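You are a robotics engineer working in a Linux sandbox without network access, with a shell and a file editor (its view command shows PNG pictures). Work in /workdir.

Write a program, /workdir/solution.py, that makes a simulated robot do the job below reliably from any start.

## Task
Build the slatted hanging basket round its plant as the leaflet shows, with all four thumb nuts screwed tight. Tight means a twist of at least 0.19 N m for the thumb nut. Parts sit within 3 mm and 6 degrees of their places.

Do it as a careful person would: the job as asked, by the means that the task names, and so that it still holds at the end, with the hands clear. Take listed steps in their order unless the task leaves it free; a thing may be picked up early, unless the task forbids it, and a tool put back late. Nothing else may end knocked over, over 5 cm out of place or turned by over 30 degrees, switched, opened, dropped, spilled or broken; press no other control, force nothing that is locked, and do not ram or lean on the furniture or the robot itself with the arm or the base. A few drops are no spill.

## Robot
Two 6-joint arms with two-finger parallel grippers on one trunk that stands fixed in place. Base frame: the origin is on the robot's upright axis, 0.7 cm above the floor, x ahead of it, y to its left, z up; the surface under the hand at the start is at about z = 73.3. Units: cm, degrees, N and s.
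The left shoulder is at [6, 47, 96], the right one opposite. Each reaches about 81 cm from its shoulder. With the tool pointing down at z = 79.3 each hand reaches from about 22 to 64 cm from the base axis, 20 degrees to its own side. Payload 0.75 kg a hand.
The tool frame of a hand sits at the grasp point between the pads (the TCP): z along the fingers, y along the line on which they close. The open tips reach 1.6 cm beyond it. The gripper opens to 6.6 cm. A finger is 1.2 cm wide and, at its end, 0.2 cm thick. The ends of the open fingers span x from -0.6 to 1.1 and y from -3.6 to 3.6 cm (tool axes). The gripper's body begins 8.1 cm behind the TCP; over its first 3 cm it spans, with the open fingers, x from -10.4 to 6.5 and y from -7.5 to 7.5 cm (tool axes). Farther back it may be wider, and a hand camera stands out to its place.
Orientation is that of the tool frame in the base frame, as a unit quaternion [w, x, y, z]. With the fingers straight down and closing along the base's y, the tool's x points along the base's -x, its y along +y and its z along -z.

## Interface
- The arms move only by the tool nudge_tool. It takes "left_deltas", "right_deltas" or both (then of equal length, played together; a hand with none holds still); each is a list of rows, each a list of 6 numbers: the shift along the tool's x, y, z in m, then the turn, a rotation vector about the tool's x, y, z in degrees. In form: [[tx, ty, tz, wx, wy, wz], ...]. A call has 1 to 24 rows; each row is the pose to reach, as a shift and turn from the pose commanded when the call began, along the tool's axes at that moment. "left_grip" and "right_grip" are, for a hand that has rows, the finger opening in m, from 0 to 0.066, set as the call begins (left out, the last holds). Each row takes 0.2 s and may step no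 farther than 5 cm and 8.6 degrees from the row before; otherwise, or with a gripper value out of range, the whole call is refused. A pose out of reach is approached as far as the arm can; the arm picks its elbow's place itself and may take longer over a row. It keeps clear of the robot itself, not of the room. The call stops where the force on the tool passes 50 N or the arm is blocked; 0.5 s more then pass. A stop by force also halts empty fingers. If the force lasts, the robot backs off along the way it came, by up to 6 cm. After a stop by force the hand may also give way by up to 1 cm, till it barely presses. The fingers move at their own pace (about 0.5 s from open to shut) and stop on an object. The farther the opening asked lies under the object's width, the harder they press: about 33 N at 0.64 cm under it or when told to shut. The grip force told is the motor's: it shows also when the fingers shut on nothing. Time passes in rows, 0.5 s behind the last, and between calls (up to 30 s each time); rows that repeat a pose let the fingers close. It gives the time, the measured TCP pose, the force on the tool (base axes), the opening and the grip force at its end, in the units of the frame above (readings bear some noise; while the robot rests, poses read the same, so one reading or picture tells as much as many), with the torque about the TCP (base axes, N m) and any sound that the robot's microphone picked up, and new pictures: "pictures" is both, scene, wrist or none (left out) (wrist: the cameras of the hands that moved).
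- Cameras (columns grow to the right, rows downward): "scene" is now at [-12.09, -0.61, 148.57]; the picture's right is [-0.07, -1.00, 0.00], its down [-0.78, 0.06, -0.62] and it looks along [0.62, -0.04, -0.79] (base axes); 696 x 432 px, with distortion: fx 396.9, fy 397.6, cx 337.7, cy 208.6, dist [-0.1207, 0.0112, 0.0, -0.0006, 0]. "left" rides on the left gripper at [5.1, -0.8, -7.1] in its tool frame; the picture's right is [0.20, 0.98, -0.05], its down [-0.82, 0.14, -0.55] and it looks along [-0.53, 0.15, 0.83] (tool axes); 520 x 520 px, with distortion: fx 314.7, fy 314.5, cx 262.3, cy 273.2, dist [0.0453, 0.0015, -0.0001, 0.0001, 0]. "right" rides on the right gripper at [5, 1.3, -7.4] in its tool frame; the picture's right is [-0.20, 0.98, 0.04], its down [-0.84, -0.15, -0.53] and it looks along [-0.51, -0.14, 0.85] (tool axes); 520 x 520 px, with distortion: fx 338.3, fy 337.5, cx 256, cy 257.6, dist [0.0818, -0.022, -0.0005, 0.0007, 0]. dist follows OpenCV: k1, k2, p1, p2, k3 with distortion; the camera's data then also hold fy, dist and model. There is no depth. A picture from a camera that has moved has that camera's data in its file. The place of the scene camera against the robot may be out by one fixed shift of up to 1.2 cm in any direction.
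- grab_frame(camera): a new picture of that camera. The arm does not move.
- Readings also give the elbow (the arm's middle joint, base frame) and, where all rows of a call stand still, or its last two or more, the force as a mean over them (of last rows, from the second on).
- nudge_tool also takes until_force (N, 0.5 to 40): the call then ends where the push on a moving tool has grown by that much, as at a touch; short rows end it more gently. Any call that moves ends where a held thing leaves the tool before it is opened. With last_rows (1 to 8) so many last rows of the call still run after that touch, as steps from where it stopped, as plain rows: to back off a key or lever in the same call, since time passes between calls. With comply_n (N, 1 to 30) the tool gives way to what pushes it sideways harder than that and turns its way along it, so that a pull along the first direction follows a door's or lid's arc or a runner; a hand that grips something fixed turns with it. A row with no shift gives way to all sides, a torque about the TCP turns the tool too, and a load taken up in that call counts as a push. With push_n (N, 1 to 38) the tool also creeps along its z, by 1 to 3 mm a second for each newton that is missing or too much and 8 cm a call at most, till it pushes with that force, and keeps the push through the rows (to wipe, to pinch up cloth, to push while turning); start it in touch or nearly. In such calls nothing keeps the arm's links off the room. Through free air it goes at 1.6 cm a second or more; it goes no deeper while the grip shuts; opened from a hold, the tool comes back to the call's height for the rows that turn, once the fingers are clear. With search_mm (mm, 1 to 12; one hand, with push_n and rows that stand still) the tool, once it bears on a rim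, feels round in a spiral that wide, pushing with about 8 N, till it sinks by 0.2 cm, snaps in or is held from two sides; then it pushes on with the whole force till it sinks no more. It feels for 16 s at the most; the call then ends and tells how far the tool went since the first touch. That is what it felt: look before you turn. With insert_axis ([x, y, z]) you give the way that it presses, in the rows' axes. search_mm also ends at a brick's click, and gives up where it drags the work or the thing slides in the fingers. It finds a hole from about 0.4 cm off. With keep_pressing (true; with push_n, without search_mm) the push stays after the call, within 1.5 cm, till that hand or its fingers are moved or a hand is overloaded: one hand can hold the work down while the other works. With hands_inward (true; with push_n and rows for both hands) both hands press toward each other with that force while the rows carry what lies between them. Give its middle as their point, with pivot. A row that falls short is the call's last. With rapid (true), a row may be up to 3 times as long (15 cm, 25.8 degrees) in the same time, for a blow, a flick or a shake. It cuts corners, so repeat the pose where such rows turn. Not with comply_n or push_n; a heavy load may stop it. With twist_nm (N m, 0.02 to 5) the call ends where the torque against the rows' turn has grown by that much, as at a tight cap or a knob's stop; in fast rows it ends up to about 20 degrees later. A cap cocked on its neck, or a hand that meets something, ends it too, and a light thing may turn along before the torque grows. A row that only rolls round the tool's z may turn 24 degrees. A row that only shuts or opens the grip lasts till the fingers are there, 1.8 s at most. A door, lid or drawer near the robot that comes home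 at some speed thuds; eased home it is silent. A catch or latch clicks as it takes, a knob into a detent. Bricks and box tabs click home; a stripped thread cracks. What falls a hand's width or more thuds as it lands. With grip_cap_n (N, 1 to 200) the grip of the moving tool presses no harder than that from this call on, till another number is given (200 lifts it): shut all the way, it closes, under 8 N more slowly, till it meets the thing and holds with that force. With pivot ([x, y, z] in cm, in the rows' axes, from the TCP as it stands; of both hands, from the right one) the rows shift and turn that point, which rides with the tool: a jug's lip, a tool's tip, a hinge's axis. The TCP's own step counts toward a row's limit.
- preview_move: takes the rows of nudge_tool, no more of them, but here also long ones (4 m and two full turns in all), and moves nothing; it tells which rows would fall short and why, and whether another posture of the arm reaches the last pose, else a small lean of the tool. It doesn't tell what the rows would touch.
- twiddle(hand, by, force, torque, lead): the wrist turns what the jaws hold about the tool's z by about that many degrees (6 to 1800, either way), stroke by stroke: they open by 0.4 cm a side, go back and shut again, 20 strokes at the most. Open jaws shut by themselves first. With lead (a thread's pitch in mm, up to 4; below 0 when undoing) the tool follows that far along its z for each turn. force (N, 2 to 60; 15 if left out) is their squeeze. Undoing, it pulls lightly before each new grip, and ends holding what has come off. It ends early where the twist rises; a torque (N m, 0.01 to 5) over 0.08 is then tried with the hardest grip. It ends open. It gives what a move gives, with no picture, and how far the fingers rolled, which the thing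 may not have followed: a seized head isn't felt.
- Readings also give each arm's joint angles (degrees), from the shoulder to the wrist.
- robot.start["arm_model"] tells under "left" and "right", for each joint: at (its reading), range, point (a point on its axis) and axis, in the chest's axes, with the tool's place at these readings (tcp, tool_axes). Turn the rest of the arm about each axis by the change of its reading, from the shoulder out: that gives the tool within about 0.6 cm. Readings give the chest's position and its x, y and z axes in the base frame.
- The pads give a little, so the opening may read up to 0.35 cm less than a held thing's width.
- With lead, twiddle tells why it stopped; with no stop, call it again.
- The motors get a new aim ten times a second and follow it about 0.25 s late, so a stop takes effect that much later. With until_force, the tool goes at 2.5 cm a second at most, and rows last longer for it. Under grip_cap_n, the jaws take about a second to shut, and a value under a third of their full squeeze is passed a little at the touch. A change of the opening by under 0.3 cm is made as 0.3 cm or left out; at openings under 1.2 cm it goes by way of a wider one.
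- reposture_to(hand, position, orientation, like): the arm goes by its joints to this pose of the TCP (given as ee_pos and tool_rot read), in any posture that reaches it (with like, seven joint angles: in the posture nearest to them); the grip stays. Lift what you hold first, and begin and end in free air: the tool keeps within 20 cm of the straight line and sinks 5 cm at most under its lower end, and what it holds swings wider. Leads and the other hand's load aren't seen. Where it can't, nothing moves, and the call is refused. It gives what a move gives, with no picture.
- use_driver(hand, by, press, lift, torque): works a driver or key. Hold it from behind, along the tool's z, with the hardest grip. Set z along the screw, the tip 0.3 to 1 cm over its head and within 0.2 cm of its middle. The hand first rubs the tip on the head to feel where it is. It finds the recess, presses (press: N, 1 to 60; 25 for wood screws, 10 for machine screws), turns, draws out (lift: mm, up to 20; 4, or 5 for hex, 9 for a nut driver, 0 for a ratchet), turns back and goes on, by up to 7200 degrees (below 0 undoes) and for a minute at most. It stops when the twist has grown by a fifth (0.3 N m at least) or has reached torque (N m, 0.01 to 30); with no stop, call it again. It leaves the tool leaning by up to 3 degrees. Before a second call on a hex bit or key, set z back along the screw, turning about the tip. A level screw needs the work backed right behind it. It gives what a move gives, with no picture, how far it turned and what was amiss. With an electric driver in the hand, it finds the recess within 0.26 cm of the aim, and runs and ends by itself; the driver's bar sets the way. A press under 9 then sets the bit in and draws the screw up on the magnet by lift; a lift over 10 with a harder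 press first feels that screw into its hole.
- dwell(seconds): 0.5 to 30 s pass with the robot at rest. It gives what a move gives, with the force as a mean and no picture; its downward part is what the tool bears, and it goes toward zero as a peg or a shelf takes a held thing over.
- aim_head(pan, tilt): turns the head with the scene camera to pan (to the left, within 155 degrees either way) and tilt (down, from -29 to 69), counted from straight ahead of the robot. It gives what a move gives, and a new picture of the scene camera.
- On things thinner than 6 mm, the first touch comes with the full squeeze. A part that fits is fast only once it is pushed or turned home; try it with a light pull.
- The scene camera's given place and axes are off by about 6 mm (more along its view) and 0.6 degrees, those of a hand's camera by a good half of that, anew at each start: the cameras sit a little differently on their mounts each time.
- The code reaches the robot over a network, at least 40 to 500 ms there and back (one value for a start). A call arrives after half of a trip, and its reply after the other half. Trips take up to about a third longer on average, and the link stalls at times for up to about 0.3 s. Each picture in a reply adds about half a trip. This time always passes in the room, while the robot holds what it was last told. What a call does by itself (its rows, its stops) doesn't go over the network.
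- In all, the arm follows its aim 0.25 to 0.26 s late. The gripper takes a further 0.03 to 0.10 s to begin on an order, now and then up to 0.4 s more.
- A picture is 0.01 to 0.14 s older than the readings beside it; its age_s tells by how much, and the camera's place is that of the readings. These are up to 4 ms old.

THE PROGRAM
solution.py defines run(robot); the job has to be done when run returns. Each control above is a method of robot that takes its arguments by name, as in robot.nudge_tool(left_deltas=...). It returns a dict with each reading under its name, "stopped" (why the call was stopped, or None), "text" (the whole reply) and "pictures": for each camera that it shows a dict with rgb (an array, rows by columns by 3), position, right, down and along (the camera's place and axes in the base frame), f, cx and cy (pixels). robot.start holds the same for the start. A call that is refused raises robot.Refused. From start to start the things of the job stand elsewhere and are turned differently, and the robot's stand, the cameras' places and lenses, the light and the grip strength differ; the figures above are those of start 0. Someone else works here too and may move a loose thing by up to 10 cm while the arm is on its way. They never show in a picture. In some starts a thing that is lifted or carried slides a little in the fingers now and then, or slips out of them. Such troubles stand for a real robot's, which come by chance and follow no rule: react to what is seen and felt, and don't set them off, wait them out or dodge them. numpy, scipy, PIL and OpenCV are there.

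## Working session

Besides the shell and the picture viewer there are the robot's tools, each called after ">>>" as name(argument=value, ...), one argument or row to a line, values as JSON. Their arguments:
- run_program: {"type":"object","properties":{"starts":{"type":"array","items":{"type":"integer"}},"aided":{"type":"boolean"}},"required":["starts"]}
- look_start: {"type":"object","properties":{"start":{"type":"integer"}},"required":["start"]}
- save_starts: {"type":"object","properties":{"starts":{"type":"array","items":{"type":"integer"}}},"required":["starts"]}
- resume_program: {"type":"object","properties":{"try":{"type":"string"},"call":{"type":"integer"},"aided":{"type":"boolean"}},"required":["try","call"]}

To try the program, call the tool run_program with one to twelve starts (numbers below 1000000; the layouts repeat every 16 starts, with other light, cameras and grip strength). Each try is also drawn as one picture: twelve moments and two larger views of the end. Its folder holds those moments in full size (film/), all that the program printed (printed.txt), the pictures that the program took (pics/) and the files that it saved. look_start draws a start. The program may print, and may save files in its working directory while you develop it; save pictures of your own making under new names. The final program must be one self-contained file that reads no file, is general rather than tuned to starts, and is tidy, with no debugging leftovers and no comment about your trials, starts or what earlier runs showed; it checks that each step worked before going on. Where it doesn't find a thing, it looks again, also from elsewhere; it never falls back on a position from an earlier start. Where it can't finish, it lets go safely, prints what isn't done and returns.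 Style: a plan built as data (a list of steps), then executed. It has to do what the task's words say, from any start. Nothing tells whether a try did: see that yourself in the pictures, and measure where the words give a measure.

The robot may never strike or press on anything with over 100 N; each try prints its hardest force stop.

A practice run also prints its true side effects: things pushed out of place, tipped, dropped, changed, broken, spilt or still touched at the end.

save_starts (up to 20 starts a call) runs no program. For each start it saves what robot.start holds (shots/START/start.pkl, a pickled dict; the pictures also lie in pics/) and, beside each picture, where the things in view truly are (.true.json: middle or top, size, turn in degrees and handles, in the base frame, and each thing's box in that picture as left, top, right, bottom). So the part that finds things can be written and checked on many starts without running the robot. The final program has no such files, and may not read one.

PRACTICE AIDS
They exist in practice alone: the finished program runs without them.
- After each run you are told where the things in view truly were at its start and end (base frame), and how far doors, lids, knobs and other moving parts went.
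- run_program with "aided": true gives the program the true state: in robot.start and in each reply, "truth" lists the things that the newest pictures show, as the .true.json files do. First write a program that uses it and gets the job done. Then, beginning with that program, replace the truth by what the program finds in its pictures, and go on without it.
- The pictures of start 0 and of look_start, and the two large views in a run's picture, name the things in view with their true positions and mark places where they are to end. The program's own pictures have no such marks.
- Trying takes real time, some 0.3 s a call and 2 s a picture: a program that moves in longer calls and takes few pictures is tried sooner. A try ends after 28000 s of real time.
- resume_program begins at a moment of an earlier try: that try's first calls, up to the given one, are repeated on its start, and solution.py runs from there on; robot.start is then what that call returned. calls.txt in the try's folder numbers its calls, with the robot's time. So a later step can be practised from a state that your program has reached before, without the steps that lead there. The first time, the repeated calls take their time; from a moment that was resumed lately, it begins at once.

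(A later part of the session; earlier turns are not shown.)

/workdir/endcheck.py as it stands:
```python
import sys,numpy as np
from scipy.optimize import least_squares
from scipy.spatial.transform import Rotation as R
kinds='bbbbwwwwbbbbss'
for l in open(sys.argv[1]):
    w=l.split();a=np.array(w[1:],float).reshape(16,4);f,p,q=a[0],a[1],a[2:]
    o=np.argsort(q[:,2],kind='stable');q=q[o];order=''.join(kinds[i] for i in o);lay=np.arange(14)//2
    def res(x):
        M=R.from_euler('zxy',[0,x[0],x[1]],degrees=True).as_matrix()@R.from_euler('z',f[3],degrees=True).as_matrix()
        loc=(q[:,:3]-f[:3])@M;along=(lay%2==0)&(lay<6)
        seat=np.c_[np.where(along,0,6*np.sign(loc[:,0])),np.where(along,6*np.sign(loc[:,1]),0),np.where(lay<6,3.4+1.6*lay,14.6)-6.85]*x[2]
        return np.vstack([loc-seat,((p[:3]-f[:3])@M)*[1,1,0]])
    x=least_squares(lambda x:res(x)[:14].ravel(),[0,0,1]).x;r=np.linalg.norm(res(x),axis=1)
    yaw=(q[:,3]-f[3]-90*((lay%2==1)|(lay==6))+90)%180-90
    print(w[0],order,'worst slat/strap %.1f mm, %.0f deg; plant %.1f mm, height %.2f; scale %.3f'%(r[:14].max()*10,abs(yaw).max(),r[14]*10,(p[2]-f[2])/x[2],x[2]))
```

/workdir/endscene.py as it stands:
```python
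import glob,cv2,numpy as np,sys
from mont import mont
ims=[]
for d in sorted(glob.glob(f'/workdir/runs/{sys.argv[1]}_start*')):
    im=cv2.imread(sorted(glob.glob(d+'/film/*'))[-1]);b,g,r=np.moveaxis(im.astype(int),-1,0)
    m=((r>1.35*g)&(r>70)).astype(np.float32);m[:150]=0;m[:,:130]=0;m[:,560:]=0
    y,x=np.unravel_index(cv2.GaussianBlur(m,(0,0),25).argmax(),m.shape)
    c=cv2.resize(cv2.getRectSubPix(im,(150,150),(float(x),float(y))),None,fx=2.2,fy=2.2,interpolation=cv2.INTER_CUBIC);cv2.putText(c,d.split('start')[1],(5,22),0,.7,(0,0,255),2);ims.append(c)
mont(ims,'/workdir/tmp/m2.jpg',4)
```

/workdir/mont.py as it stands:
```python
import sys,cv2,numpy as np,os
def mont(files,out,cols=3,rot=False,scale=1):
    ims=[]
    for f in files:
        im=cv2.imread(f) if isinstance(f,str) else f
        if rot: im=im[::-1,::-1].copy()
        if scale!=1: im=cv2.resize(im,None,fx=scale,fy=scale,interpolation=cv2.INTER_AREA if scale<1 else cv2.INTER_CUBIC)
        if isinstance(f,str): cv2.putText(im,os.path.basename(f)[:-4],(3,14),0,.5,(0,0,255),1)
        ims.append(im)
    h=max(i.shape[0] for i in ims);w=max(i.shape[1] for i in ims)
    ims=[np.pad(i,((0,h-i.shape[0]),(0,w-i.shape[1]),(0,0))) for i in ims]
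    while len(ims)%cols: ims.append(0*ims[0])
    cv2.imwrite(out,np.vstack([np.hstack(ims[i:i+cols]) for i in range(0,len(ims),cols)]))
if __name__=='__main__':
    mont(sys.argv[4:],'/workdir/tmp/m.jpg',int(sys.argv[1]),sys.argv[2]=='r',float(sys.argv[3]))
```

>>> run_program(
  starts=[220,221,222,223,70002,70007,310012,310013,310014,310015,880010,880011],
)

```text
start 220: the program ran to its end; ended at 2238 s after 1260 calls; force stops 0; side effects: none; picture: runs/048_start220/film.png
truly, at the start (base frame, cm): slatted basket floor middle [43.3, -15.1, 80.3], turned -79.0 degrees; potted calibrachoa middle [30.4, 4.8, 81.7], turned 87.0 degrees; brown slat middle [35.9, -1.6, 74.2], turned 5.0 degrees; brown slat middle [31.8, 37.9, 74.2], turned -116.0 degrees; brown slat middle [37.7, -35.6, 74.2], turned 2.0 degrees; brown slat middle [40.8, -47.8, 74.2], turned -161.0 degrees; white slat middle [51.8, -53.3, 74.2], turned -90.0 degrees; white slat middle [53.7, -3.1, 74.2], turned -2.0 degrees; white slat middle [40.5, 13.3, 74.2], turned -176.0 degrees; white slat middle [47.5, -69.7, 74.2], turned -167.0 degrees; brown slat middle [35.1, 17.0, 74.2], turned 16.0 degrees; brown slat middle [59.5, -37.4, 74.2], turned 87.0 degrees; brown slat middle [55.9, 24.1, 74.2], turned -2.0 degrees; brown slat middle [41.9, -57.5, 74.2], turned 5.0 degrees; hanger strap middle [42.6, 4.4, 75.8], turned -30.0 degrees; hanger strap middle [63.7, -45.7, 75.8], turned 70.0 degrees
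truly, at the end (base frame, cm): slatted basket floor middle [37.0, -18.2, 80.2], turned -83.0 degrees; potted calibrachoa middle [37.1, -18.2, 84.3], turned 115.0 degrees; brown slat middle [36.3, -12.4, 78.4], turned 7.0 degrees; brown slat middle [36.2, -12.4, 84.6], turned -173.0 degrees; brown slat middle [37.7, -23.9, 78.4], turned 7.0 degrees; brown slat middle [42.9, -17.4, 77.0], turned -83.0 degrees; white slat middle [42.7, -17.5, 80.1], turned -83.0 degrees; white slat middle [37.7, -23.9, 81.5], turned -173.0 degrees; white slat middle [36.3, -12.4, 81.5], turned 7.0 degrees; white slat middle [31.3, -18.9, 79.9], turned 98.0 degrees; brown slat middle [31.2, -18.9, 82.9], turned 98.0 degrees; brown slat middle [42.7, -17.4, 83.1], turned -83.0 degrees; brown slat middle [37.7, -23.9, 84.6], turned -173.0 degrees; brown slat middle [31.3, -18.9, 76.8], turned 97.0 degrees; hanger strap middle [36.2, -12.3, 87.7], turned 7.0 degrees; hanger strap middle [37.6, -24.0, 87.7], turned 7.0 degrees
A nut is tight at 0.27 N m.
A nut is tight at 0.28 N m.
A nut is tight at 0.21 N m.
A nut is tight at 0.25 N m.
The basket is built round its plant, with all four nuts tight.

start 221: the program ran to its end; ended at 2206 s after 1356 calls; force stops 0; side effects: none; picture: runs/048_start221/film.png
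truly, at the start (base frame, cm): slatted basket floor middle [46.3, -17.8, 81.4], turned 110.0 degrees; potted calibrachoa middle [34.0, -21.6, 82.9], turned -20.0 degrees; brown slat middle [44.1, -3.3, 74.9], turned -175.0 degrees; brown slat middle [37.7, -30.6, 74.9], turned 2.0 degrees; brown slat middle [60.5, -37.7, 74.9], turned -154.0 degrees; brown slat middle [39.8, -38.7, 74.9], turned 5.0 degrees; white slat middle [36.2, 29.7, 74.9], turned -166.0 degrees; white slat middle [65.3, 15.2, 74.9], turned -81.0 degrees; white slat middle [54.0, 26.3, 74.9], turned -12.0 degrees; white slat middle [44.5, -33.8, 74.9], turned -177.0 degrees; brown slat middle [40.7, 10.8, 74.9], turned -157.0 degrees; brown slat middle [34.8, -57.8, 74.9], turned -91.0 degrees; brown slat middle [38.7, 3.9, 74.9], turned -164.0 degrees; brown slat middle [53.0, -61.6, 74.9], turned 108.0 degrees; hanger strap middle [60.3, 1.1, 76.6], turned -158.0 degrees; hanger strap middle [47.3, -47.5, 76.6], turned -9.0 degrees
truly, at the end (base frame, cm): slatted basket floor middle [40.1, -18.6, 81.3], turned 110.0 degrees; potted calibrachoa middle [40.1, -18.6, 85.7], turned 111.0 degrees; brown slat middle [37.9, -12.7, 86.0], turned -160.0 degrees; brown slat middle [34.2, -20.7, 84.3], turned 110.0 degrees; brown slat middle [38.0, -12.7, 79.4], turned -160.0 degrees; brown slat middle [42.1, -24.4, 86.0], turned 20.0 degrees; white slat middle [34.3, -20.7, 81.0], turned 110.0 degrees; white slat middle [42.2, -24.4, 82.7], turned -160.0 degrees; white slat middle [37.9, -12.8, 82.7], turned 20.0 degrees; white slat middle [45.9, -16.4, 81.2], turned -69.0 degrees; brown slat middle [45.8, -16.5, 84.5], turned -70.0 degrees; brown slat middle [45.9, -16.5, 77.9], turned -70.0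 degrees; brown slat middle [34.3, -20.8, 77.7], turned -70.0 degrees; brown slat middle [42.2, -24.4, 79.4], turned 20.0 degrees; hanger strap middle [37.8, -12.7, 89.3], turned 20.0 degrees; hanger strap middle [42.1, -24.5, 89.3], turned 20.0 degrees
Setback: the right arm was stopped: stopped in row 4 (right hand): the force on the tool changed by as much as was asked; the commanded pose now lies on the row's line, as far along as the tool got.
A nut is tight at 0.26 N m.
A nut is tight at 0.29 N m.
A nut is tight at 0.26 N m.
A nut is tight at 0.29 N m.
The basket is built round its plant, with all four nuts tight.

start 222: the program ran to its end; ended at 2101 s after 1194 calls; force stops 0; side effects: none; picture: runs/048_start222/film.png
truly, at the start (base frame, cm): slatted basket floor middle [48.7, -37.5, 81.6], turned -101.0 degrees; potted calibrachoa middle [35.8, -28.4, 83.1], turned 166.0 degrees; brown slat middle [36.9, -64.6, 75.5], turned -176.0 degrees; brown slat middle [35.3, -47.4, 75.5], turned -6.0 degrees; brown slat middle [40.9, -9.1, 75.5], turned -6.0 degrees; brown slat middle [47.2, -22.9, 75.5], turned 4.0 degrees; white slat middle [52.7, -53.3, 75.5], turned 52.0 degrees; white slat middle [36.5, -53.8, 75.5], turned 171.0 degrees; white slat middle [52.6, -11.8, 75.5], turned -104.0 degrees; white slat middle [38.7, -15.0, 75.5], turned 164.0 degrees; brown slat middle [40.9, -1.8, 75.5], turned -12.0 degrees; brown slat middle [52.7, -80.1, 75.5], turned 138.0 degrees; brown slat middle [57.6, 8.4, 75.5], turned -12.0 degrees; brown slat middle [32.4, -86.2, 75.5], turned -104.0 degrees; hanger strap middle [63.1, -16.4, 77.1], turned -129.0 degrees; hanger strap middle [30.3, -36.8, 77.1], turned 90.0 degrees
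truly, at the end (base frame, cm): slatted basket floor middle [47.9, -38.7, 81.6], turned -99.0 degrees; potted calibrachoa middle [47.9, -38.6, 85.8], turned 98.0 degrees; brown slat middle [48.9, -32.9, 79.8], turned -9.0 degrees; brown slat middle [48.7, -32.9, 86.1], turned -9.0 degrees; brown slat middle [53.6, -39.7, 78.3], turned 80.0 degrees; brown slat middle [53.6, -39.7, 84.5], turned -99.0 degrees; white slat middle [53.7, -39.7, 81.4], turned -99.0 degrees; white slat middle [47.0, -44.5, 82.9], turned 171.0 degrees; white slat middle [48.8, -32.9, 82.9], turned 171.0 degrees; white slat middle [42.1, -37.7, 81.4], turned -99.0 degrees; brown slat middle [46.9, -44.5, 79.8], turned 170.0 degrees; brown slat middle [42.1, -37.8, 84.5], turned -99.0 degrees; brown slat middle [46.9, -44.6, 86.1], turned -10.0 degrees; brown slat middle [42.1, -37.8, 78.3], turned 81.0 degrees; hanger strap middle [46.8, -44.6, 89.2], turned 170.0 degrees; hanger strap middle [48.7, -33.0, 89.2], turned 171.0 degrees
Setback: the right arm was stopped: stopped in row 4 (right hand): the force on the tool changed by as much as was asked; the commanded pose now lies on the row's line, as far along as the tool got.
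A nut is tight at 0.31 N m.
A nut is tight at 0.27 N m.
A nut is tight at 0.23 N m.
A nut is tight at 0.28 N m.
The basket is built round its plant, with all four nuts tight.

start 223: the program ran to its end; ended at 2001 s after 1173 calls; force stops 0; side effects: none; picture: runs/048_start223/film.png
truly, at the start (base frame, cm): slatted basket floor middle [46.3, -29.5, 81.3], turned -100.0 degrees; potted calibrachoa middle [34.2, -30.6, 82.6], turned -79.0 degrees; brown slat middle [43.9, -55.0, 75.4], turned 6.0 degrees; brown slat middle [37.7, -45.0, 75.4], turned 6.0 degrees; brown slat middle [44.6, 5.7, 75.4], turned 14.0 degrees; brown slat middle [38.8, -48.7, 75.4], turned 2.0 degrees; white slat middle [36.1, -69.4, 75.4], turned 82.0 degrees; white slat middle [39.7, -0.9, 75.4], turned -175.0 degrees; white slat middle [37.9, -5.4, 75.4], turned -178.0 degrees; white slat middle [50.3, -75.5, 75.4], turned 43.0 degrees; brown slat middle [46.6, -17.9, 75.4], turned 171.0 degrees; brown slat middle [38.4, -11.8, 75.4], turned 8.0 degrees; brown slat middle [50.0, 19.3, 75.4], turned -116.0 degrees; brown slat middle [65.7, -67.6, 75.4], turned 6.0 degrees; hanger strap middle [59.7, -7.2, 76.9], turned -80.0 degrees; hanger strap middle [55.8, -45.4, 76.9], turned 163.0 degrees
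truly, at the end (base frame, cm): slatted basket floor middle [45.6, -30.2, 81.3], turned -104.0 degrees; potted calibrachoa middle [45.5, -30.1, 85.3], turned -153.0 degrees; brown slat middle [40.1, -28.9, 84.0], turned -104.0 degrees; brown slat middle [51.0, -31.6, 84.0], turned -104.0 degrees; brown slat middle [44.3, -35.7, 79.5], turned 167.0 degrees; brown slat middle [46.8, -24.8, 85.5], turned -14.0 degrees; white slat middle [40.1, -28.9, 81.0], turned -103.0 degrees; white slat middle [46.9, -24.8, 82.5], turned 166.0 degrees; white slat middle [44.3, -35.7, 82.5], turned 167.0 degrees; white slat middle [51.1, -31.6, 81.0], turned -104.0 degrees; brown slat middle [40.1, -28.9, 78.0], turned -104.0 degrees; brown slat middle [46.9, -24.8, 79.5], turned -14.0 degrees; brown slat middle [44.2, -35.7, 85.5], turned 166.0 degrees; brown slat middle [51.0, -31.6, 78.0], turned 76.0 degrees; hanger strap middle [44.1, -35.8, 88.5], turned -14.0 degrees; hanger strap middle [46.9, -24.8, 88.5], turned -14.0 degrees
Setback: a nut doesn't look as expected.
A nut is tight at 0.25 N m.
A nut is tight at 0.37 N m.
A nut is tight at 0.24 N m.
A nut is tight at 0.23 N m.
The basket is built round its plant, with all four nuts tight.

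start 70002: the program ran to its end; ended at 2870 s after 1514 calls; force stops 0; side effects: none; picture: runs/048_start70002/film.png
truly, at the start (base frame, cm): slatted basket floor middle [55.6, 0.6, 80.8], turned -23.0 degrees; potted calibrachoa middle [32.6, -8.4, 82.3], turned 142.0 degrees; brown slat middle [42.0, 31.9, 74.3], turned -171.0 degrees; brown slat middle [33.8, -17.9, 74.3], turned 6.0 degrees; brown slat middle [44.8, -43.2, 74.3], turned -18.0 degrees; brown slat middle [33.6, 8.9, 74.3], turned -129.0 degrees; white slat middle [42.1, -23.1, 74.3], turned 4.0 degrees; white slat middle [36.7, 20.7, 74.3], turned 3.0 degrees; white slat middle [65.5, 17.4, 74.3], turned -125.0 degrees; white slat middle [34.3, 43.8, 74.3], turned 95.0 degrees; brown slat middle [38.4, 25.2, 74.3], turned 3.0 degrees; brown slat middle [41.1, -34.8, 74.3], turned 18.0 degrees; brown slat middle [37.0, -28.2, 74.3], turned -178.0 degrees; brown slat middle [40.9, -52.1, 74.3], turned -161.0 degrees; hanger strap middle [63.5, 31.8, 76.0], turned -166.0 degrees; hanger strap middle [57.5, -29.3, 76.0], turned -5.0 degrees
truly, at the end (base frame, cm): slatted basket floor middle [44.9, 43.5, 80.6], turned 55.0 degrees; potted calibrachoa middle [45.0, 43.6, 85.1], turned -164.0 degrees; brown slat middle [48.5, 48.6, 78.7], turned 145.0 degrees; brown slat middle [41.3, 38.3, 78.7], turned 145.0 degrees; brown slat middle [48.5, 48.6, 85.3], turned -35.0 degrees; brown slat middle [50.0, 40.0, 77.0], turned -125.0 degrees; white slat middle [41.3, 38.3, 82.0], turned 145.0 degrees; white slat middle [50.1, 39.9, 80.3], turned -125.0 degrees; white slat middle [48.4, 48.6, 82.0], turned 145.0 degrees; white slat middle [39.8, 47.0, 80.3],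 turned 55.0 degrees; brown slat middle [39.7, 47.0, 77.0], turned -125.0 degrees; brown slat middle [50.0, 39.9, 83.7], turned 55.0 degrees; brown slat middle [39.7, 47.0, 83.7], turned -125.0 degrees; brown slat middle [41.3, 38.3, 85.3], turned -35.0 degrees; hanger strap middle [48.5, 48.6, 88.7], turned 145.0 degrees; hanger strap middle [41.3, 38.3, 88.7], turned 145.0 degrees
Setback: the basket's floor doesn't look as expected.
Setback: a brown slat doesn't look as expected.
A nut is tight at 0.25 N m.
A nut is tight at 0.25 N m.
A nut is tight at 0.26 N m.
A nut is tight at 0.29 N m.
The basket is built round its plant, with all four nuts tight.

start 70007: the program ran to its end; ended at 2556 s after 1307 calls; force stops 0; side effects: none; picture: runs/048_start70007/film.png
truly, at the start (base frame, cm): slatted basket floor middle [43.5, -2.3, 81.1], turned 172.0 degrees; potted calibrachoa middle [30.7, -5.2, 82.4], turned -4.0 degrees; brown slat middle [43.7, 37.8, 75.1], turned -1.0 degrees; brown slat middle [36.4, -11.8, 75.1], turned -8.0 degrees; brown slat middle [28.2, -41.2, 75.1], turned 70.0 degrees; brown slat middle [32.6, -24.1, 75.1], turned 148.0 degrees; white slat middle [39.7, 27.5, 75.1], turned 172.0 degrees; white slat middle [36.3, -17.6, 75.1], turned 177.0 degrees; white slat middle [44.2, 48.9, 75.1], turned 177.0 degrees; white slat middle [50.5, 32.2, 75.1], turned 165.0 degrees; brown slat middle [35.2, 15.0, 75.1], turned -179.0 degrees; brown slat middle [56.5, -35.2, 75.1], turned 25.0 degrees; brown slat middle [60.1, 10.5, 75.1], turned -96.0 degrees; brown slat middle [40.9, -49.0, 75.1], turned 130.0 degrees; hanger strap middle [55.6, 19.8, 76.6], turned -92.0 degrees; hanger strap middle [51.7, -25.3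, 76.6], turned 13.0 degrees
truly, at the end (base frame, cm): slatted basket floor middle [34.8, -14.8, 81.0], turned 146.0 degrees; potted calibrachoa middle [34.7, -14.8, 85.0], turned -47.0 degrees; brown slat middle [30.0, -11.7, 85.3], turned 56.0 degrees; brown slat middle [37.8, -10.1, 83.8], turned -34.0 degrees; brown slat middle [38.0, -10.1, 77.8], turned 146.0 degrees; brown slat middle [31.6, -19.5, 77.6], turned 146.0 degrees; white slat middle [31.7, -19.6, 80.6], turned 146.0 degrees; white slat middle [37.9, -10.1, 80.8], turned 146.0 degrees; white slat middle [30.1, -11.7, 82.2], turned -124.0 degrees; white slat middle [39.5, -18.0, 82.2], turned -124.0 degrees; brown slat middle [31.6, -19.5, 83.7], turned 146.0 degrees; brown slat middle [30.0, -11.6, 79.2], turned 56.0 degrees; brown slat middle [39.4, -18.1, 85.3], turned 56.0 degrees; brown slat middle [39.5, -17.9, 79.2], turned 56.0 degrees; hanger strap middle [30.0, -11.6, 88.3], turned -124.0 degrees; hanger strap middle [39.4, -18.0, 88.3], turned 56.0 degrees
A nut is tight at 0.26 N m.
A nut is tight at 0.24 N m.
A nut is tight at 0.28 N m.
A nut is tight at 0.30 N m.
The basket is built round its plant, with all four nuts tight.

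start 310012: the program ran to its end; ended at 2171 s after 1346 calls; force stops 0; side effects: none; picture: runs/048_start310012/film.png
truly, at the start (base frame, cm): slatted basket floor middle [43.3, -15.1, 80.3], turned -79.0 degrees; potted calibrachoa middle [30.4, 4.8, 81.7], turned 87.0 degrees; brown slat middle [35.9, -1.6, 74.2], turned 5.0 degrees; brown slat middle [31.8, 37.9, 74.2], turned -116.0 degrees; brown slat middle [37.7, -35.6, 74.2], turned 2.0 degrees; brown slat middle [40.8, -47.8, 74.2], turned -161.0 degrees; white slat middle [51.8, -53.3, 74.2], turned -90.0 degrees; white slat middle [53.7, -3.1, 74.2], turned -2.0 degrees; white slat middle [40.5, 13.3, 74.2], turned -176.0 degrees; white slat middle [47.5, -69.7, 74.2], turned -167.0 degrees; brown slat middle [35.1, 17.0, 74.2], turned 16.0 degrees; brown slat middle [59.5, -37.4, 74.2], turned 87.0 degrees; brown slat middle [55.9, 24.1, 74.2], turned -2.0 degrees; brown slat middle [41.9, -57.5, 74.2], turned 5.0 degrees; hanger strap middle [42.6, 4.4, 75.8], turned -30.0 degrees; hanger strap middle [63.7, -45.7, 75.8], turned 70.0 degrees
truly, at the end (base frame, cm): slatted basket floor middle [37.7, -17.9, 80.2], turned -81.0 degrees; potted calibrachoa middle [37.7, -17.9, 84.3], turned 117.0 degrees; brown slat middle [43.4, -17.0, 83.1], turned 99.0 degrees; brown slat middle [36.7, -12.1, 84.6], turned -171.0 degrees; brown slat middle [38.6, -23.6, 78.4], turned 9.0 degrees; brown slat middle [43.5, -16.9, 77.0], turned -81.0 degrees; white slat middle [43.5, -16.9, 80.1], turned -81.0 degrees; white slat middle [38.6, -23.6, 81.5], turned 9.0 degrees; white slat middle [36.8, -12.1, 81.5], turned -171.0 degrees; white slat middle [32.0, -18.7, 79.9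], turned -80.0 degrees; brown slat middle [31.9, -18.8, 82.9], turned 100.0 degrees; brown slat middle [36.9, -12.1, 78.4], turned 9.0 degrees; brown slat middle [38.6, -23.6, 84.6], turned -171.0 degrees; brown slat middle [32.1, -18.7, 76.8], turned -81.0 degrees; hanger strap middle [36.8, -12.1, 87.7], turned -171.0 degrees; hanger strap middle [38.6, -23.7, 87.7], turned 9.0 degrees
A nut is tight at 0.25 N m.
A nut is tight at 0.29 N m.
A nut is tight at 0.31 N m.
A nut is tight at 0.30 N m.
The basket is built round its plant, with all four nuts tight.

start 310013: the program ran to its end; ended at 2693 s after 1394 calls; force stops 0; side effects: none; picture: runs/048_start310013/film.png
truly, at the start (base frame, cm): slatted basket floor middle [46.3, -17.8, 81.4], turned 110.0 degrees; potted calibrachoa middle [34.0, -21.6, 82.9], turned -20.0 degrees; brown slat middle [44.1, -3.3, 74.9], turned -175.0 degrees; brown slat middle [37.7, -30.6, 74.9], turned 2.0 degrees; brown slat middle [60.5, -37.7, 74.9], turned -154.0 degrees; brown slat middle [39.8, -38.7, 74.9], turned 5.0 degrees; white slat middle [36.2, 29.7, 74.9], turned -166.0 degrees; white slat middle [65.3, 15.2, 74.9], turned -81.0 degrees; white slat middle [54.0, 26.3, 74.9], turned -12.0 degrees; white slat middle [44.5, -33.8, 74.9], turned -177.0 degrees; brown slat middle [40.7, 10.8, 74.9], turned -157.0 degrees; brown slat middle [34.8, -57.8, 74.9], turned -91.0 degrees; brown slat middle [38.7, 3.9, 74.9], turned -164.0 degrees; brown slat middle [53.0, -61.6, 74.9], turned 108.0 degrees; hanger strap middle [60.3, 1.1, 76.6], turned -158.0 degrees; hanger strap middle [47.3, -47.5, 76.6], turned -9.0 degrees
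truly, at the end (base frame, cm): slatted basket floor middle [40.9, -21.5, 81.3], turned 92.0 degrees; potted calibrachoa middle [40.8, -21.5, 85.7], turned -86.0 degrees; brown slat middle [40.6, -15.3, 86.0], turned 2.0 degrees; brown slat middle [34.7, -21.7, 84.3], turned 92.0 degrees; brown slat middle [47.1, -21.3, 84.5], turned -88.0 degrees; brown slat middle [41.0, -27.7, 86.0], turned -178.0 degrees; white slat middle [34.8, -21.7, 81.0], turned -88.0 degrees; white slat middle [41.1, -27.7, 82.7], turned 2.0 degrees; white slat middle [40.7, -15.3, 82.7], turned -178.0 degrees; white slat middle [47.1, -21.2, 81.2], turned -88.0 degrees; brown slat middle [40.7, -15.3, 79.4], turned -178.0 degrees; brown slat middle [47.2, -21.3, 77.9], turned -88.0 degrees; brown slat middle [34.8, -21.7, 77.7], turned -88.0 degrees; brown slat middle [41.2, -27.7, 79.4], turned 2.0 degrees; hanger strap middle [40.7, -15.2, 89.3], turned -178.0 degrees; hanger strap middle [41.0, -27.8, 89.3], turned 2.0 degrees
Setback: a white slat doesn't look as expected.
Setback: the right arm was stopped: stopped in row 6 (right hand): the held thing left the tool; the commanded pose is now the measured one.
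A nut is tight at 0.25 N m.
A nut is tight at 0.25 N m.
A nut is tight at 0.30 N m.
A nut is tight at 0.25 N m.
The basket is built round its plant, with all four nuts tight.

start 310014: the program ran to its end; ended at 2024 s after 1281 calls; force stops 0; side effects: none; picture: runs/048_start310014/film.png
truly, at the start (base frame, cm): slatted basket floor middle [48.8, -37.5, 81.6], turned -101.0 degrees; potted calibrachoa middle [35.8, -28.3, 83.1], turned 166.0 degrees; brown slat middle [37.0, -64.6, 75.5], turned -176.0 degrees; brown slat middle [35.3, -47.4, 75.5], turned -6.0 degrees; brown slat middle [40.9, -9.0, 75.5], turned -6.0 degrees; brown slat middle [47.2, -22.8, 75.5], turned 4.0 degrees; white slat middle [52.7, -53.3, 75.5], turned 52.0 degrees; white slat middle [36.6, -53.7, 75.5], turned 171.0 degrees; white slat middle [52.6, -11.7, 75.5], turned -104.0 degrees; white slat middle [38.7, -15.0, 75.5], turned 164.0 degrees; brown slat middle [40.9, -1.8, 75.5], turned -12.0 degrees; brown slat middle [52.7, -80.1, 75.5], turned 138.0 degrees; brown slat middle [57.6, 8.4, 75.5], turned -12.0 degrees; brown slat middle [32.4, -86.2, 75.5], turned -104.0 degrees; hanger strap middle [63.1, -16.4, 77.1], turned -129.0 degrees; hanger strap middle [30.3, -36.8, 77.1], turned 90.0 degrees
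truly, at the end (base frame, cm): slatted basket floor middle [47.1, -38.6, 81.6], turned -102.0 degrees; potted calibrachoa middle [47.1, -38.5, 85.8], turned 96.0 degrees; brown slat middle [48.3, -32.9, 79.8], turned -12.0 degrees; brown slat middle [48.4, -32.9, 86.1], turned -12.0 degrees; brown slat middle [45.9, -44.3, 79.8], turned 168.0 degrees; brown slat middle [52.8, -39.9, 84.5], turned -102.0 degrees; white slat middle [52.9, -39.8, 81.4], turned -102.0 degrees; white slat middle [45.9, -44.3, 82.9], turned 168.0 degrees; white slat middle [48.3, -32.9, 82.9], turned 168.0 degrees; white slat middle [41.4, -37.4, 81.4], turned 78.0 degrees; brown slat middle [52.9, -39.9, 78.3], turned 78.0 degrees; brown slat middle [41.3, -37.4, 84.5], turned 78.0 degrees; brown slat middle [45.8, -44.4, 86.1], turned -12.0 degrees; brown slat middle [41.4, -37.3, 78.3], turned 77.0 degrees; hanger strap middle [45.8, -44.4, 89.2], turned -12.0 degrees; hanger strap middle [48.4, -32.9, 89.2], turned 168.0 degrees
Setback: a brown slat doesn't look as expected.
A nut is tight at 0.26 N m.
A nut is tight at 0.29 N m.
A nut is tight at 0.22 N m.
A nut is tight at 0.32 N m.
The basket is built round its plant, with all four nuts tight.

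start 310015: the program ran to its end; ended at 2179 s after 1260 calls; force stops 0; side effects: none; picture: runs/048_start310015/film.png
truly, at the start (base frame, cm): slatted basket floor middle [46.3, -29.5, 81.3], turned -100.0 degrees; potted calibrachoa middle [34.2, -30.6, 82.6], turned -79.0 degrees; brown slat middle [43.9, -55.0, 75.4], turned 6.0 degrees; brown slat middle [37.7, -45.0, 75.4], turned 6.0 degrees; brown slat middle [44.6, 5.7, 75.4], turned 14.0 degrees; brown slat middle [38.8, -48.7, 75.4], turned 2.0 degrees; white slat middle [36.1, -69.4, 75.4], turned 82.0 degrees; white slat middle [39.7, -0.9, 75.4], turned -175.0 degrees; white slat middle [37.9, -5.4, 75.4], turned -178.0 degrees; white slat middle [50.3, -75.5, 75.4], turned 43.0 degrees; brown slat middle [46.6, -17.9, 75.4], turned 171.0 degrees; brown slat middle [38.4, -11.8, 75.4], turned 8.0 degrees; brown slat middle [50.0, 19.3, 75.4], turned -116.0 degrees; brown slat middle [65.7, -67.6, 75.4], turned 6.0 degrees; hanger strap middle [59.7, -7.2, 76.9], turned -80.0 degrees; hanger strap middle [55.8, -45.4, 76.9], turned 163.0 degrees
truly, at the end (base frame, cm): slatted basket floor middle [44.0, -31.4, 81.3], turned -94.0 degrees; potted calibrachoa middle [43.9, -31.3, 85.3], turned -143.0 degrees; brown slat middle [38.4, -31.0, 84.0], turned -94.0 degrees; brown slat middle [49.6, -31.8, 84.0], turned -94.0 degrees; brown slat middle [43.6, -37.0, 79.5], turned 176.0 degrees; brown slat middle [44.4, -25.8, 85.5], turned -4.0 degrees; white slat middle [38.4, -31.0, 81.0], turned 86.0 degrees; white slat middle [44.4, -25.8, 82.5], turned 176.0 degrees; white slat middle [43.6, -37.0, 82.5], turned 176.0 degrees; white slat middle [49.6, -31.8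, 81.0], turned -94.0 degrees; brown slat middle [49.6, -31.8, 78.0], turned -94.0 degrees; brown slat middle [38.4, -31.0, 78.0], turned 86.0 degrees; brown slat middle [43.6, -37.0, 85.5], turned -4.0 degrees; brown slat middle [44.4, -25.8, 79.5], turned -4.0 degrees; hanger strap middle [43.5, -37.0, 88.5], turned 176.0 degrees; hanger strap middle [44.4, -25.7, 88.5], turned -4.0 degrees
Setback: a brown slat doesn't look as expected.
Setback: the right arm was stopped: stopped in row 4 (right hand): the held thing left the tool; the commanded pose is now the measured one.
A nut is tight at 0.21 N m.
A nut is tight at 0.27 N m.
A nut is tight at 0.28 N m.
A nut is tight at 0.28 N m.
The basket is built round its plant, with all four nuts tight.

start 880010: the program ran to its end; ended at 2511 s after 1351 calls; force stops 0; side effects: none; picture: runs/048_start880010/film.png
truly, at the start (base frame, cm): slatted basket floor middle [35.3, -4.9, 81.7], turned 1.0 degrees; potted calibrachoa middle [62.6, -0.9, 83.1], turned -106.0 degrees; brown slat middle [43.7, 14.8, 75.5], turned -171.0 degrees; brown slat middle [37.6, -20.5, 75.5], turned -11.0 degrees; brown slat middle [35.0, -30.3, 75.5], turned -107.0 degrees; brown slat middle [51.4, -21.1, 75.6], turned 109.0 degrees; white slat middle [37.5, 26.5, 75.5], turned -176.0 degrees; white slat middle [40.5, -52.1, 75.5], turned -5.0 degrees; white slat middle [45.0, 10.0, 75.5], turned 14.0 degrees; white slat middle [51.9, -1.0, 75.7], turned 67.0 degrees; brown slat middle [36.8, 21.6, 75.5], turned 8.0 degrees; brown slat middle [50.4, -42.4, 75.5], turned -90.0 degrees; brown slat middle [37.8, 37.0, 75.5], turned 180.0 degrees; brown slat middle [37.4, -45.3, 75.5], turned -11.0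 degrees; hanger strap middle [55.5, 22.5, 77.0], turned 31.0 degrees; hanger strap middle [60.4, -23.4, 77.0], turned -43.0 degrees
truly, at the end (base frame, cm): slatted basket floor middle [38.0, -25.8, 81.5], turned -2.0 degrees; potted calibrachoa middle [38.0, -25.9, 85.7], turned 149.0 degrees; brown slat middle [37.7, -31.7, 84.4], turned -2.0 degrees; brown slat middle [43.9, -26.1, 79.6], turned 88.0 degrees; brown slat middle [38.2, -19.9, 78.0], turned 178.0 degrees; brown slat middle [32.0, -25.7, 79.6], turned -92.0 degrees; white slat middle [32.0, -25.7, 82.8], turned 88.0 degrees; white slat middle [43.9, -26.0, 82.8], turned 88.0 degrees; white slat middle [37.8, -31.8, 81.2], turned 178.0 degrees; white slat middle [38.2, -19.9, 81.2], turned -2.0 degrees; brown slat middle [43.9, -26.1, 86.0], turned 88.0 degrees; brown slat middle [37.8, -31.8, 78.0], turned -2.0 degrees; brown slat middle [32.0, -25.6, 86.0], turned 88.0 degrees; brown slat middle [38.2, -19.9, 84.4], turned -2.0 degrees; hanger strap middle [32.0, -25.5, 89.1], turned 88.0 degrees; hanger strap middle [43.9, -26.1, 89.1], turned 88.0 degrees
Setback: a brown slat doesn't look as expected.
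Setback: the right arm was stopped: stopped in row 11 (right hand): the held thing left the tool; the commanded pose is now the measured one.
A nut is tight at 0.31 N m.
A nut is tight at 0.26 N m.
A nut is tight at 0.25 N m.
A nut is tight at 0.32 N m.
The basket is built round its plant, with all four nuts tight.

start 880011: the program ran to its end; ended at 2226 s after 1287 calls; force stops 0; side effects: none; picture: runs/048_start880011/film.png
truly, at the start (base frame, cm): slatted basket floor middle [42.1, -6.8, 82.4], turned 0.0 degrees; potted calibrachoa middle [38.8, -20.2, 84.1], turned -85.0 degrees; brown slat middle [54.2, -3.9, 75.8], turned 91.0 degrees; brown slat middle [40.7, -43.3, 75.6], turned 19.0 degrees; brown slat middle [61.4, 21.2, 75.6], turned 67.0 degrees; brown slat middle [39.5, -25.3, 75.6], turned 1.0 degrees; white slat middle [41.7, 9.6, 75.6], turned 22.0 degrees; white slat middle [44.4, -34.1, 75.6], turned 0.0 degrees; white slat middle [39.1, 25.5, 75.6], turned 2.0 degrees; white slat middle [40.8, -58.0, 75.6], turned -2.0 degrees; brown slat middle [38.4, 17.5, 75.6], turned -176.0 degrees; brown slat middle [63.8, -28.2, 75.6], turned -41.0 degrees; brown slat middle [44.4, 29.9, 75.6], turned -2.0 degrees; brown slat middle [40.8, -51.5, 75.6], turned 13.0 degrees; hanger strap middle [65.1, -6.9, 77.4], turned -59.0 degrees; hanger strap middle [60.0, -46.3, 77.4], turned -62.0 degrees
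truly, at the end (base frame, cm): slatted basket floor middle [44.1, -40.2, 82.2], turned -7.0 degrees; potted calibrachoa middle [44.1, -40.0, 86.8], turned 17.0 degrees; brown slat middle [50.4, -40.8, 80.2], turned 83.0 degrees; brown slat middle [37.6, -39.4, 80.2], turned -97.0 degrees; brown slat middle [37.6, -39.3, 87.1], turned 83.0 degrees; brown slat middle [43.3, -46.5, 78.5], turned -7.0 degrees; white slat middle [50.5, -40.9, 83.6], turned -97.0 degrees; white slat middle [44.9, -33.7, 81.9], turned -7.0 degrees; white slat middle [37.7, -39.4, 83.6], turned -97.0 degrees; white slat middle [43.2, -46.6, 81.9], turned -7.0 degrees; brown slat middle [43.2, -46.6, 85.4], turned 173.0 degrees; brown slat middle [44.8, -33.7, 78.5], turned -7.0 degrees; brown slat middle [50.5, -40.9, 87.1], turned -97.0 degrees; brown slat middle [44.9, -33.8, 85.4], turned 173.0 degrees; hanger strap middle [37.6, -39.3, 90.5], turned 83.0 degrees; hanger strap middle [50.6, -40.9, 90.5], turned -97.0 degrees
Setback: a brown slat doesn't look as expected.
A nut is tight at 0.33 N m.
A nut is tight at 0.25 N m.
A nut is tight at 0.31 N m.
A nut is tight at 0.28 N m.
The basket is built round its plant, with all four nuts tight.
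```

```bash
cd /workdir && cat > tmp/end048.txt <<'E'
220 37.0 -18.2 80.2 -83 37.1 -18.2 84.3 115 36.3 -12.4 78.4 7 36.2 -12.4 84.6 -173 37.7 -23.9 78.4 7 42.9 -17.4 77.0 -83 42.7 -17.5 80.1 -83 37.7 -23.9 81.5 -173 36.3 -12.4 81.5 7 31.3 -18.9 79.9 98 31.2 -18.9 82.9 98 42.7 -17.4 83.1 -83 37.7 -23.9 84.6 -173 31.3 -18.9 76.8 97 36.2 -12.3 87.7 7 37.6 -24.0 87.7 7
221 40.1 -18.6 81.3 110 40.1 -18.6 85.7 111 37.9 -12.7 86.0 -160 34.2 -20.7 84.3 110 38.0 -12.7 79.4 -160 42.1 -24.4 86.0 20 34.3 -20.7 81.0 110 42.2 -24.4 82.7 -160 37.9 -12.8 82.7 20 45.9 -16.4 81.2 -69 45.8 -16.5 84.5 -70 45.9 -16.5 77.9 -70 34.3 -20.8 77.7 -70 42.2 -24.4 79.4 20 37.8 -12.7 89.3 20 42.1 -24.5 89.3 20
222 47.9 -38.7 81.6 -99 47.9 -38.6 85.8 98 48.9 -32.9 79.8 -9 48.7 -32.9 86.1 -9 53.6 -39.7 78.3 80 53.6 -39.7 84.5 -99 53.7 -39.7 81.4 -99 47.0 -44.5 82.9 171 48.8 -32.9 82.9 171 42.1 -37.7 81.4 -99 46.9 -44.5 79.8 170 42.1 -37.8 84.5 -99 46.9 -44.6 86.1 -10 42.1 -37.8 78.3 81 46.8 -44.6 89.2 170 48.7 -33.0 89.2 171
223 45.6 -30.2 81.3 -104 45.5 -30.1 85.3 -153 40.1 -28.9 84.0 -104 51.0 -31.6 84.0 -104 44.3 -35.7 79.5 167 46.8 -24.8 85.5 -14 40.1 -28.9 81.0 -103 46.9 -24.8 82.5 166 44.3 -35.7 82.5 167 51.1 -31.6 81.0 -104 40.1 -28.9 78.0 -104 46.9 -24.8 79.5 -14 44.2 -35.7 85.5 166 51.0 -31.6 78.0 76 44.1 -35.8 88.5 -14 46.9 -24.8 88.5 -14
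70002 44.9 43.5 80.6 55 45.0 43.6 85.1 -164 48.5 48.6 78.7 145 41.3 38.3 78.7 145 48.5 48.6 85.3 -35 50.0 40.0 77.0 -125 41.3 38.3 82.0 145 50.1 39.9 80.3 -125 48.4 48.6 82.0 145 39.8 47.0 80.3 55 39.7 47.0 77.0 -125 50.0 39.9 83.7 55 39.7 47.0 83.7 -125 41.3 38.3 85.3 -35 48.5 48.6 88.7 145 41.3 38.3 88.7 145
70007 34.8 -14.8 81.0 146 34.7 -14.8 85.0 -47 30.0 -11.7 85.3 56 37.8 -10.1 83.8 -34 38.0 -10.1 77.8 146 31.6 -19.5 77.6 146 31.7 -19.6 80.6 146 37.9 -10.1 80.8 146 30.1 -11.7 82.2 -124 39.5 -18.0 82.2 -124 31.6 -19.5 83.7 146 30.0 -11.6 79.2 56 39.4 -18.1 85.3 56 39.5 -17.9 79.2 56 30.0 -11.6 88.3 -124 39.4 -18.0 88.3 56
310012 37.7 -17.9 80.2 -81 37.7 -17.9 84.3 117 43.4 -17.0 83.1 99 36.7 -12.1 84.6 -171 38.6 -23.6 78.4 9 43.5 -16.9 77.0 -81 43.5 -16.9 80.1 -81 38.6 -23.6 81.5 9 36.8 -12.1 81.5 -171 32.0 -18.7 79.9 -80 31.9 -18.8 82.9 100 36.9 -12.1 78.4 9 38.6 -23.6 84.6 -171 32.1 -18.7 76.8 -81 36.8 -12.1 87.7 -171 38.6 -23.7 87.7 9
310013 40.9 -21.5 81.3 92 40.8 -21.5 85.7 -86 40.6 -15.3 86.0 2 34.7 -21.7 84.3 92 47.1 -21.3 84.5 -88 41.0 -27.7 86.0 -178 34.8 -21.7 81.0 -88 41.1 -27.7 82.7 2 40.7 -15.3 82.7 -178 47.1 -21.2 81.2 -88 40.7 -15.3 79.4 -178 47.2 -21.3 77.9 -88 34.8 -21.7 77.7 -88 41.2 -27.7 79.4 2 40.7 -15.2 89.3 -178 41.0 -27.8 89.3 2
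310014 47.1 -38.6 81.6 -102 47.1 -38.5 85.8 96 48.3 -32.9 79.8 -12 48.4 -32.9 86.1 -12 45.9 -44.3 79.8 168 52.8 -39.9 84.5 -102 52.9 -39.8 81.4 -102 45.9 -44.3 82.9 168 48.3 -32.9 82.9 168 41.4 -37.4 81.4 78 52.9 -39.9 78.3 78 41.3 -37.4 84.5 78 45.8 -44.4 86.1 -12 41.4 -37.3 78.3 77 45.8 -44.4 89.2 -12 48.4 -32.9 89.2 168
310015 44.0 -31.4 81.3 -94 43.9 -31.3 85.3 -143 38.4 -31.0 84.0 -94 49.6 -31.8 84.0 -94 43.6 -37.0 79.5 176 44.4 -25.8 85.5 -4 38.4 -31.0 81.0 86 44.4 -25.8 82.5 176 43.6 -37.0 82.5 176 49.6 -31.8 81.0 -94 49.6 -31.8 78.0 -94 38.4 -31.0 78.0 86 43.6 -37.0 85.5 -4 44.4 -25.8 79.5 -4 43.5 -37.0 88.5 176 44.4 -25.7 88.5 -4
880010 38.0 -25.8 81.5 -2 38.0 -25.9 85.7 149 37.7 -31.7 84.4 -2 43.9 -26.1 79.6 88 38.2 -19.9 78.0 178 32.0 -25.7 79.6 -92 32.0 -25.7 82.8 88 43.9 -26.0 82.8 88 37.8 -31.8 81.2 178 38.2 -19.9 81.2 -2 43.9 -26.1 86.0 88 37.8 -31.8 78.0 -2 32.0 -25.6 86.0 88 38.2 -19.9 84.4 -2 32.0 -25.5 89.1 88 43.9 -26.1 89.1 88
880011 44.1 -40.2 82.2 -7 44.1 -40.0 86.8 17 50.4 -40.8 80.2 83 37.6 -39.4 80.2 -97 37.6 -39.3 87.1 83 43.3 -46.5 78.5 -7 50.5 -40.9 83.6 -97 44.9 -33.7 81.9 -7 37.7 -39.4 83.6 -97 43.2 -46.6 81.9 -7 43.2 -46.6 85.4 173 44.8 -33.7 78.5 -7 50.5 -40.9 87.1 -97 44.9 -33.8 85.4 173 37.6 -39.3 90.5 83 50.6 -40.9 90.5 -97
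E
python endcheck.py tmp/end048.txt; python endscene.py 048; cmp solution.py final_046.py && cmp solution.py runs/048_start220/solution.py && echo same; grep -n -i "start [0-9]\|trial\|earlier\|debug\|todo\|open(\|pickle\|truth" solution.py; grep -n "print(" solution.py
```

```text
220 bbbbwwwwbbbbss worst slat/strap 1.4 mm, 1 deg; plant 1.6 mm, height 4.24; scale 0.967
221 bbbbwwwwbbbbss worst slat/strap 1.1 mm, 1 deg; plant 0.7 mm, height 4.26; scale 1.034
222 bbbbwwwwbbbbss worst slat/strap 1.6 mm, 1 deg; plant 1.2 mm, height 4.29; scale 0.979
223 bbbbwwwwbbbbss worst slat/strap 1.6 mm, 1 deg; plant 1.4 mm, height 4.28; scale 0.936
70002 bbbbwwwwbbbbss worst slat/strap 1.2 mm, 0 deg; plant 1.5 mm, height 4.31; scale 1.043
70007 bbbbwwwwbbbbss worst slat/strap 1.6 mm, 0 deg; plant 0.7 mm, height 4.23; scale 0.945
310012 bbbbwwwwbbbbss worst slat/strap 1.4 mm, 1 deg; plant 0.5 mm, height 4.23; scale 0.969
310013 bbbbwwwwbbbbss worst slat/strap 1.6 mm, 0 deg; plant 0.4 mm, height 4.25; scale 1.034
310014 bbbbwwwwbbbbss worst slat/strap 1.3 mm, 1 deg; plant 1.1 mm, height 4.29; scale 0.979
310015 bbbbwwwwbbbbss worst slat/strap 1.1 mm, 0 deg; plant 1.3 mm, height 4.28; scale 0.935
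880010 bbbbwwwwbbbbss worst slat/strap 1.4 mm, 0 deg; plant 1.0 mm, height 4.24; scale 0.990
880011 bbbbwwwwbbbbss worst slat/strap 2.3 mm, 0 deg; plant 1.8 mm, height 4.27; scale 1.078
same
548:        def residuals(trial):
549:            places, off, _ = triangulate(trial, trust / distance)
551:            return np.r_[(off * trust[:, None]).ravel(), uneven * level, trial / spread]
958:            trials = dice.normal(0, scatter, (1500, len(spread)))
960:                blur = max(0.8, 0.25 * np.std(trials @ moves[few].T, 0).mean())
962:                index = np.round((trials @ moves[few].T - PROBE[0]) * 2).astype(int).clip(0, len(PROBE) - 1)
964:                best = trials[np.argsort(0.008 * norm(change + trials) ** 2 - merit)[:60]]
966:                trials = np.vstack([best, base + 0.5 * (one - other)])
2098:        print(f"A nut is tight at {twist:.2f} N m.")
2117:                print(f"Setback: {error}.")
2144:            print(f"Could not {title}: {trouble}.")
2145:            print("Not done: " + "; ".join(step[0] for step in PLAN[done:]) + ".")
2147:    print("The basket is built round its plant, with all four nuts tight.")
```

View /workdir/tmp/m2.jpg

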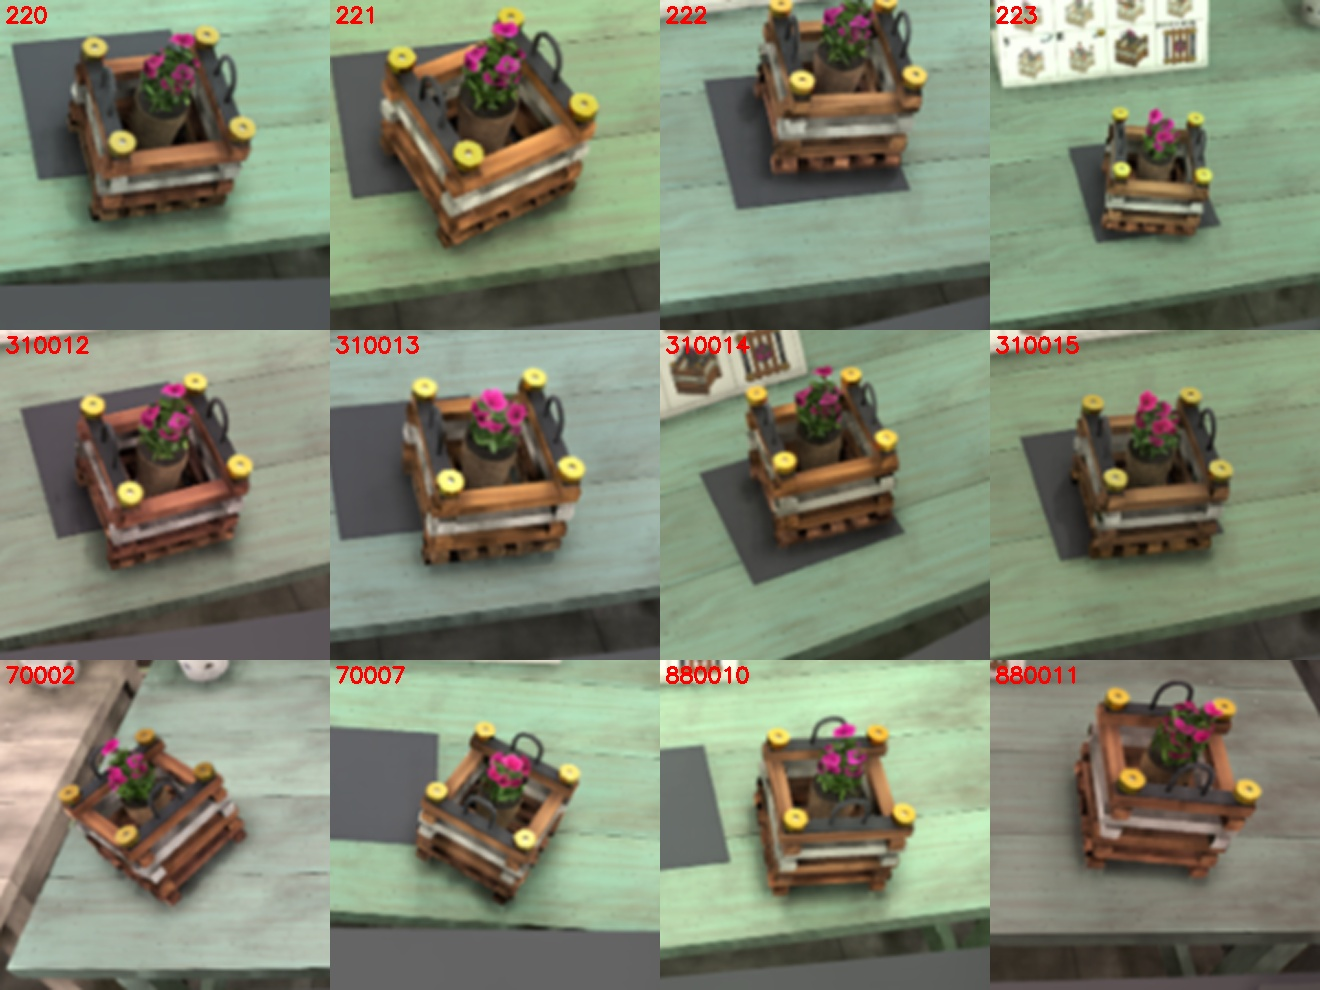

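```bash
cd /workdir && cat runs/046_start*/printed.txt runs/048_start*/printed.txt > tmp/all.txt; grep -c "look as expected" tmp/all.txt; grep -c "left the tool" tmp/all.txt; grep -c "changed by as much" tmp/all.txt; grep -c Setback tmp/all.txt; grep -c "is built" tmp/all.txt; grep -o "tight at [0-9.]*" tmp/all.txt | sort | sed -n '1p;$p;$='
```

```text
13
5
2
20
24
tight at 0.21
tight at 0.37
96
```

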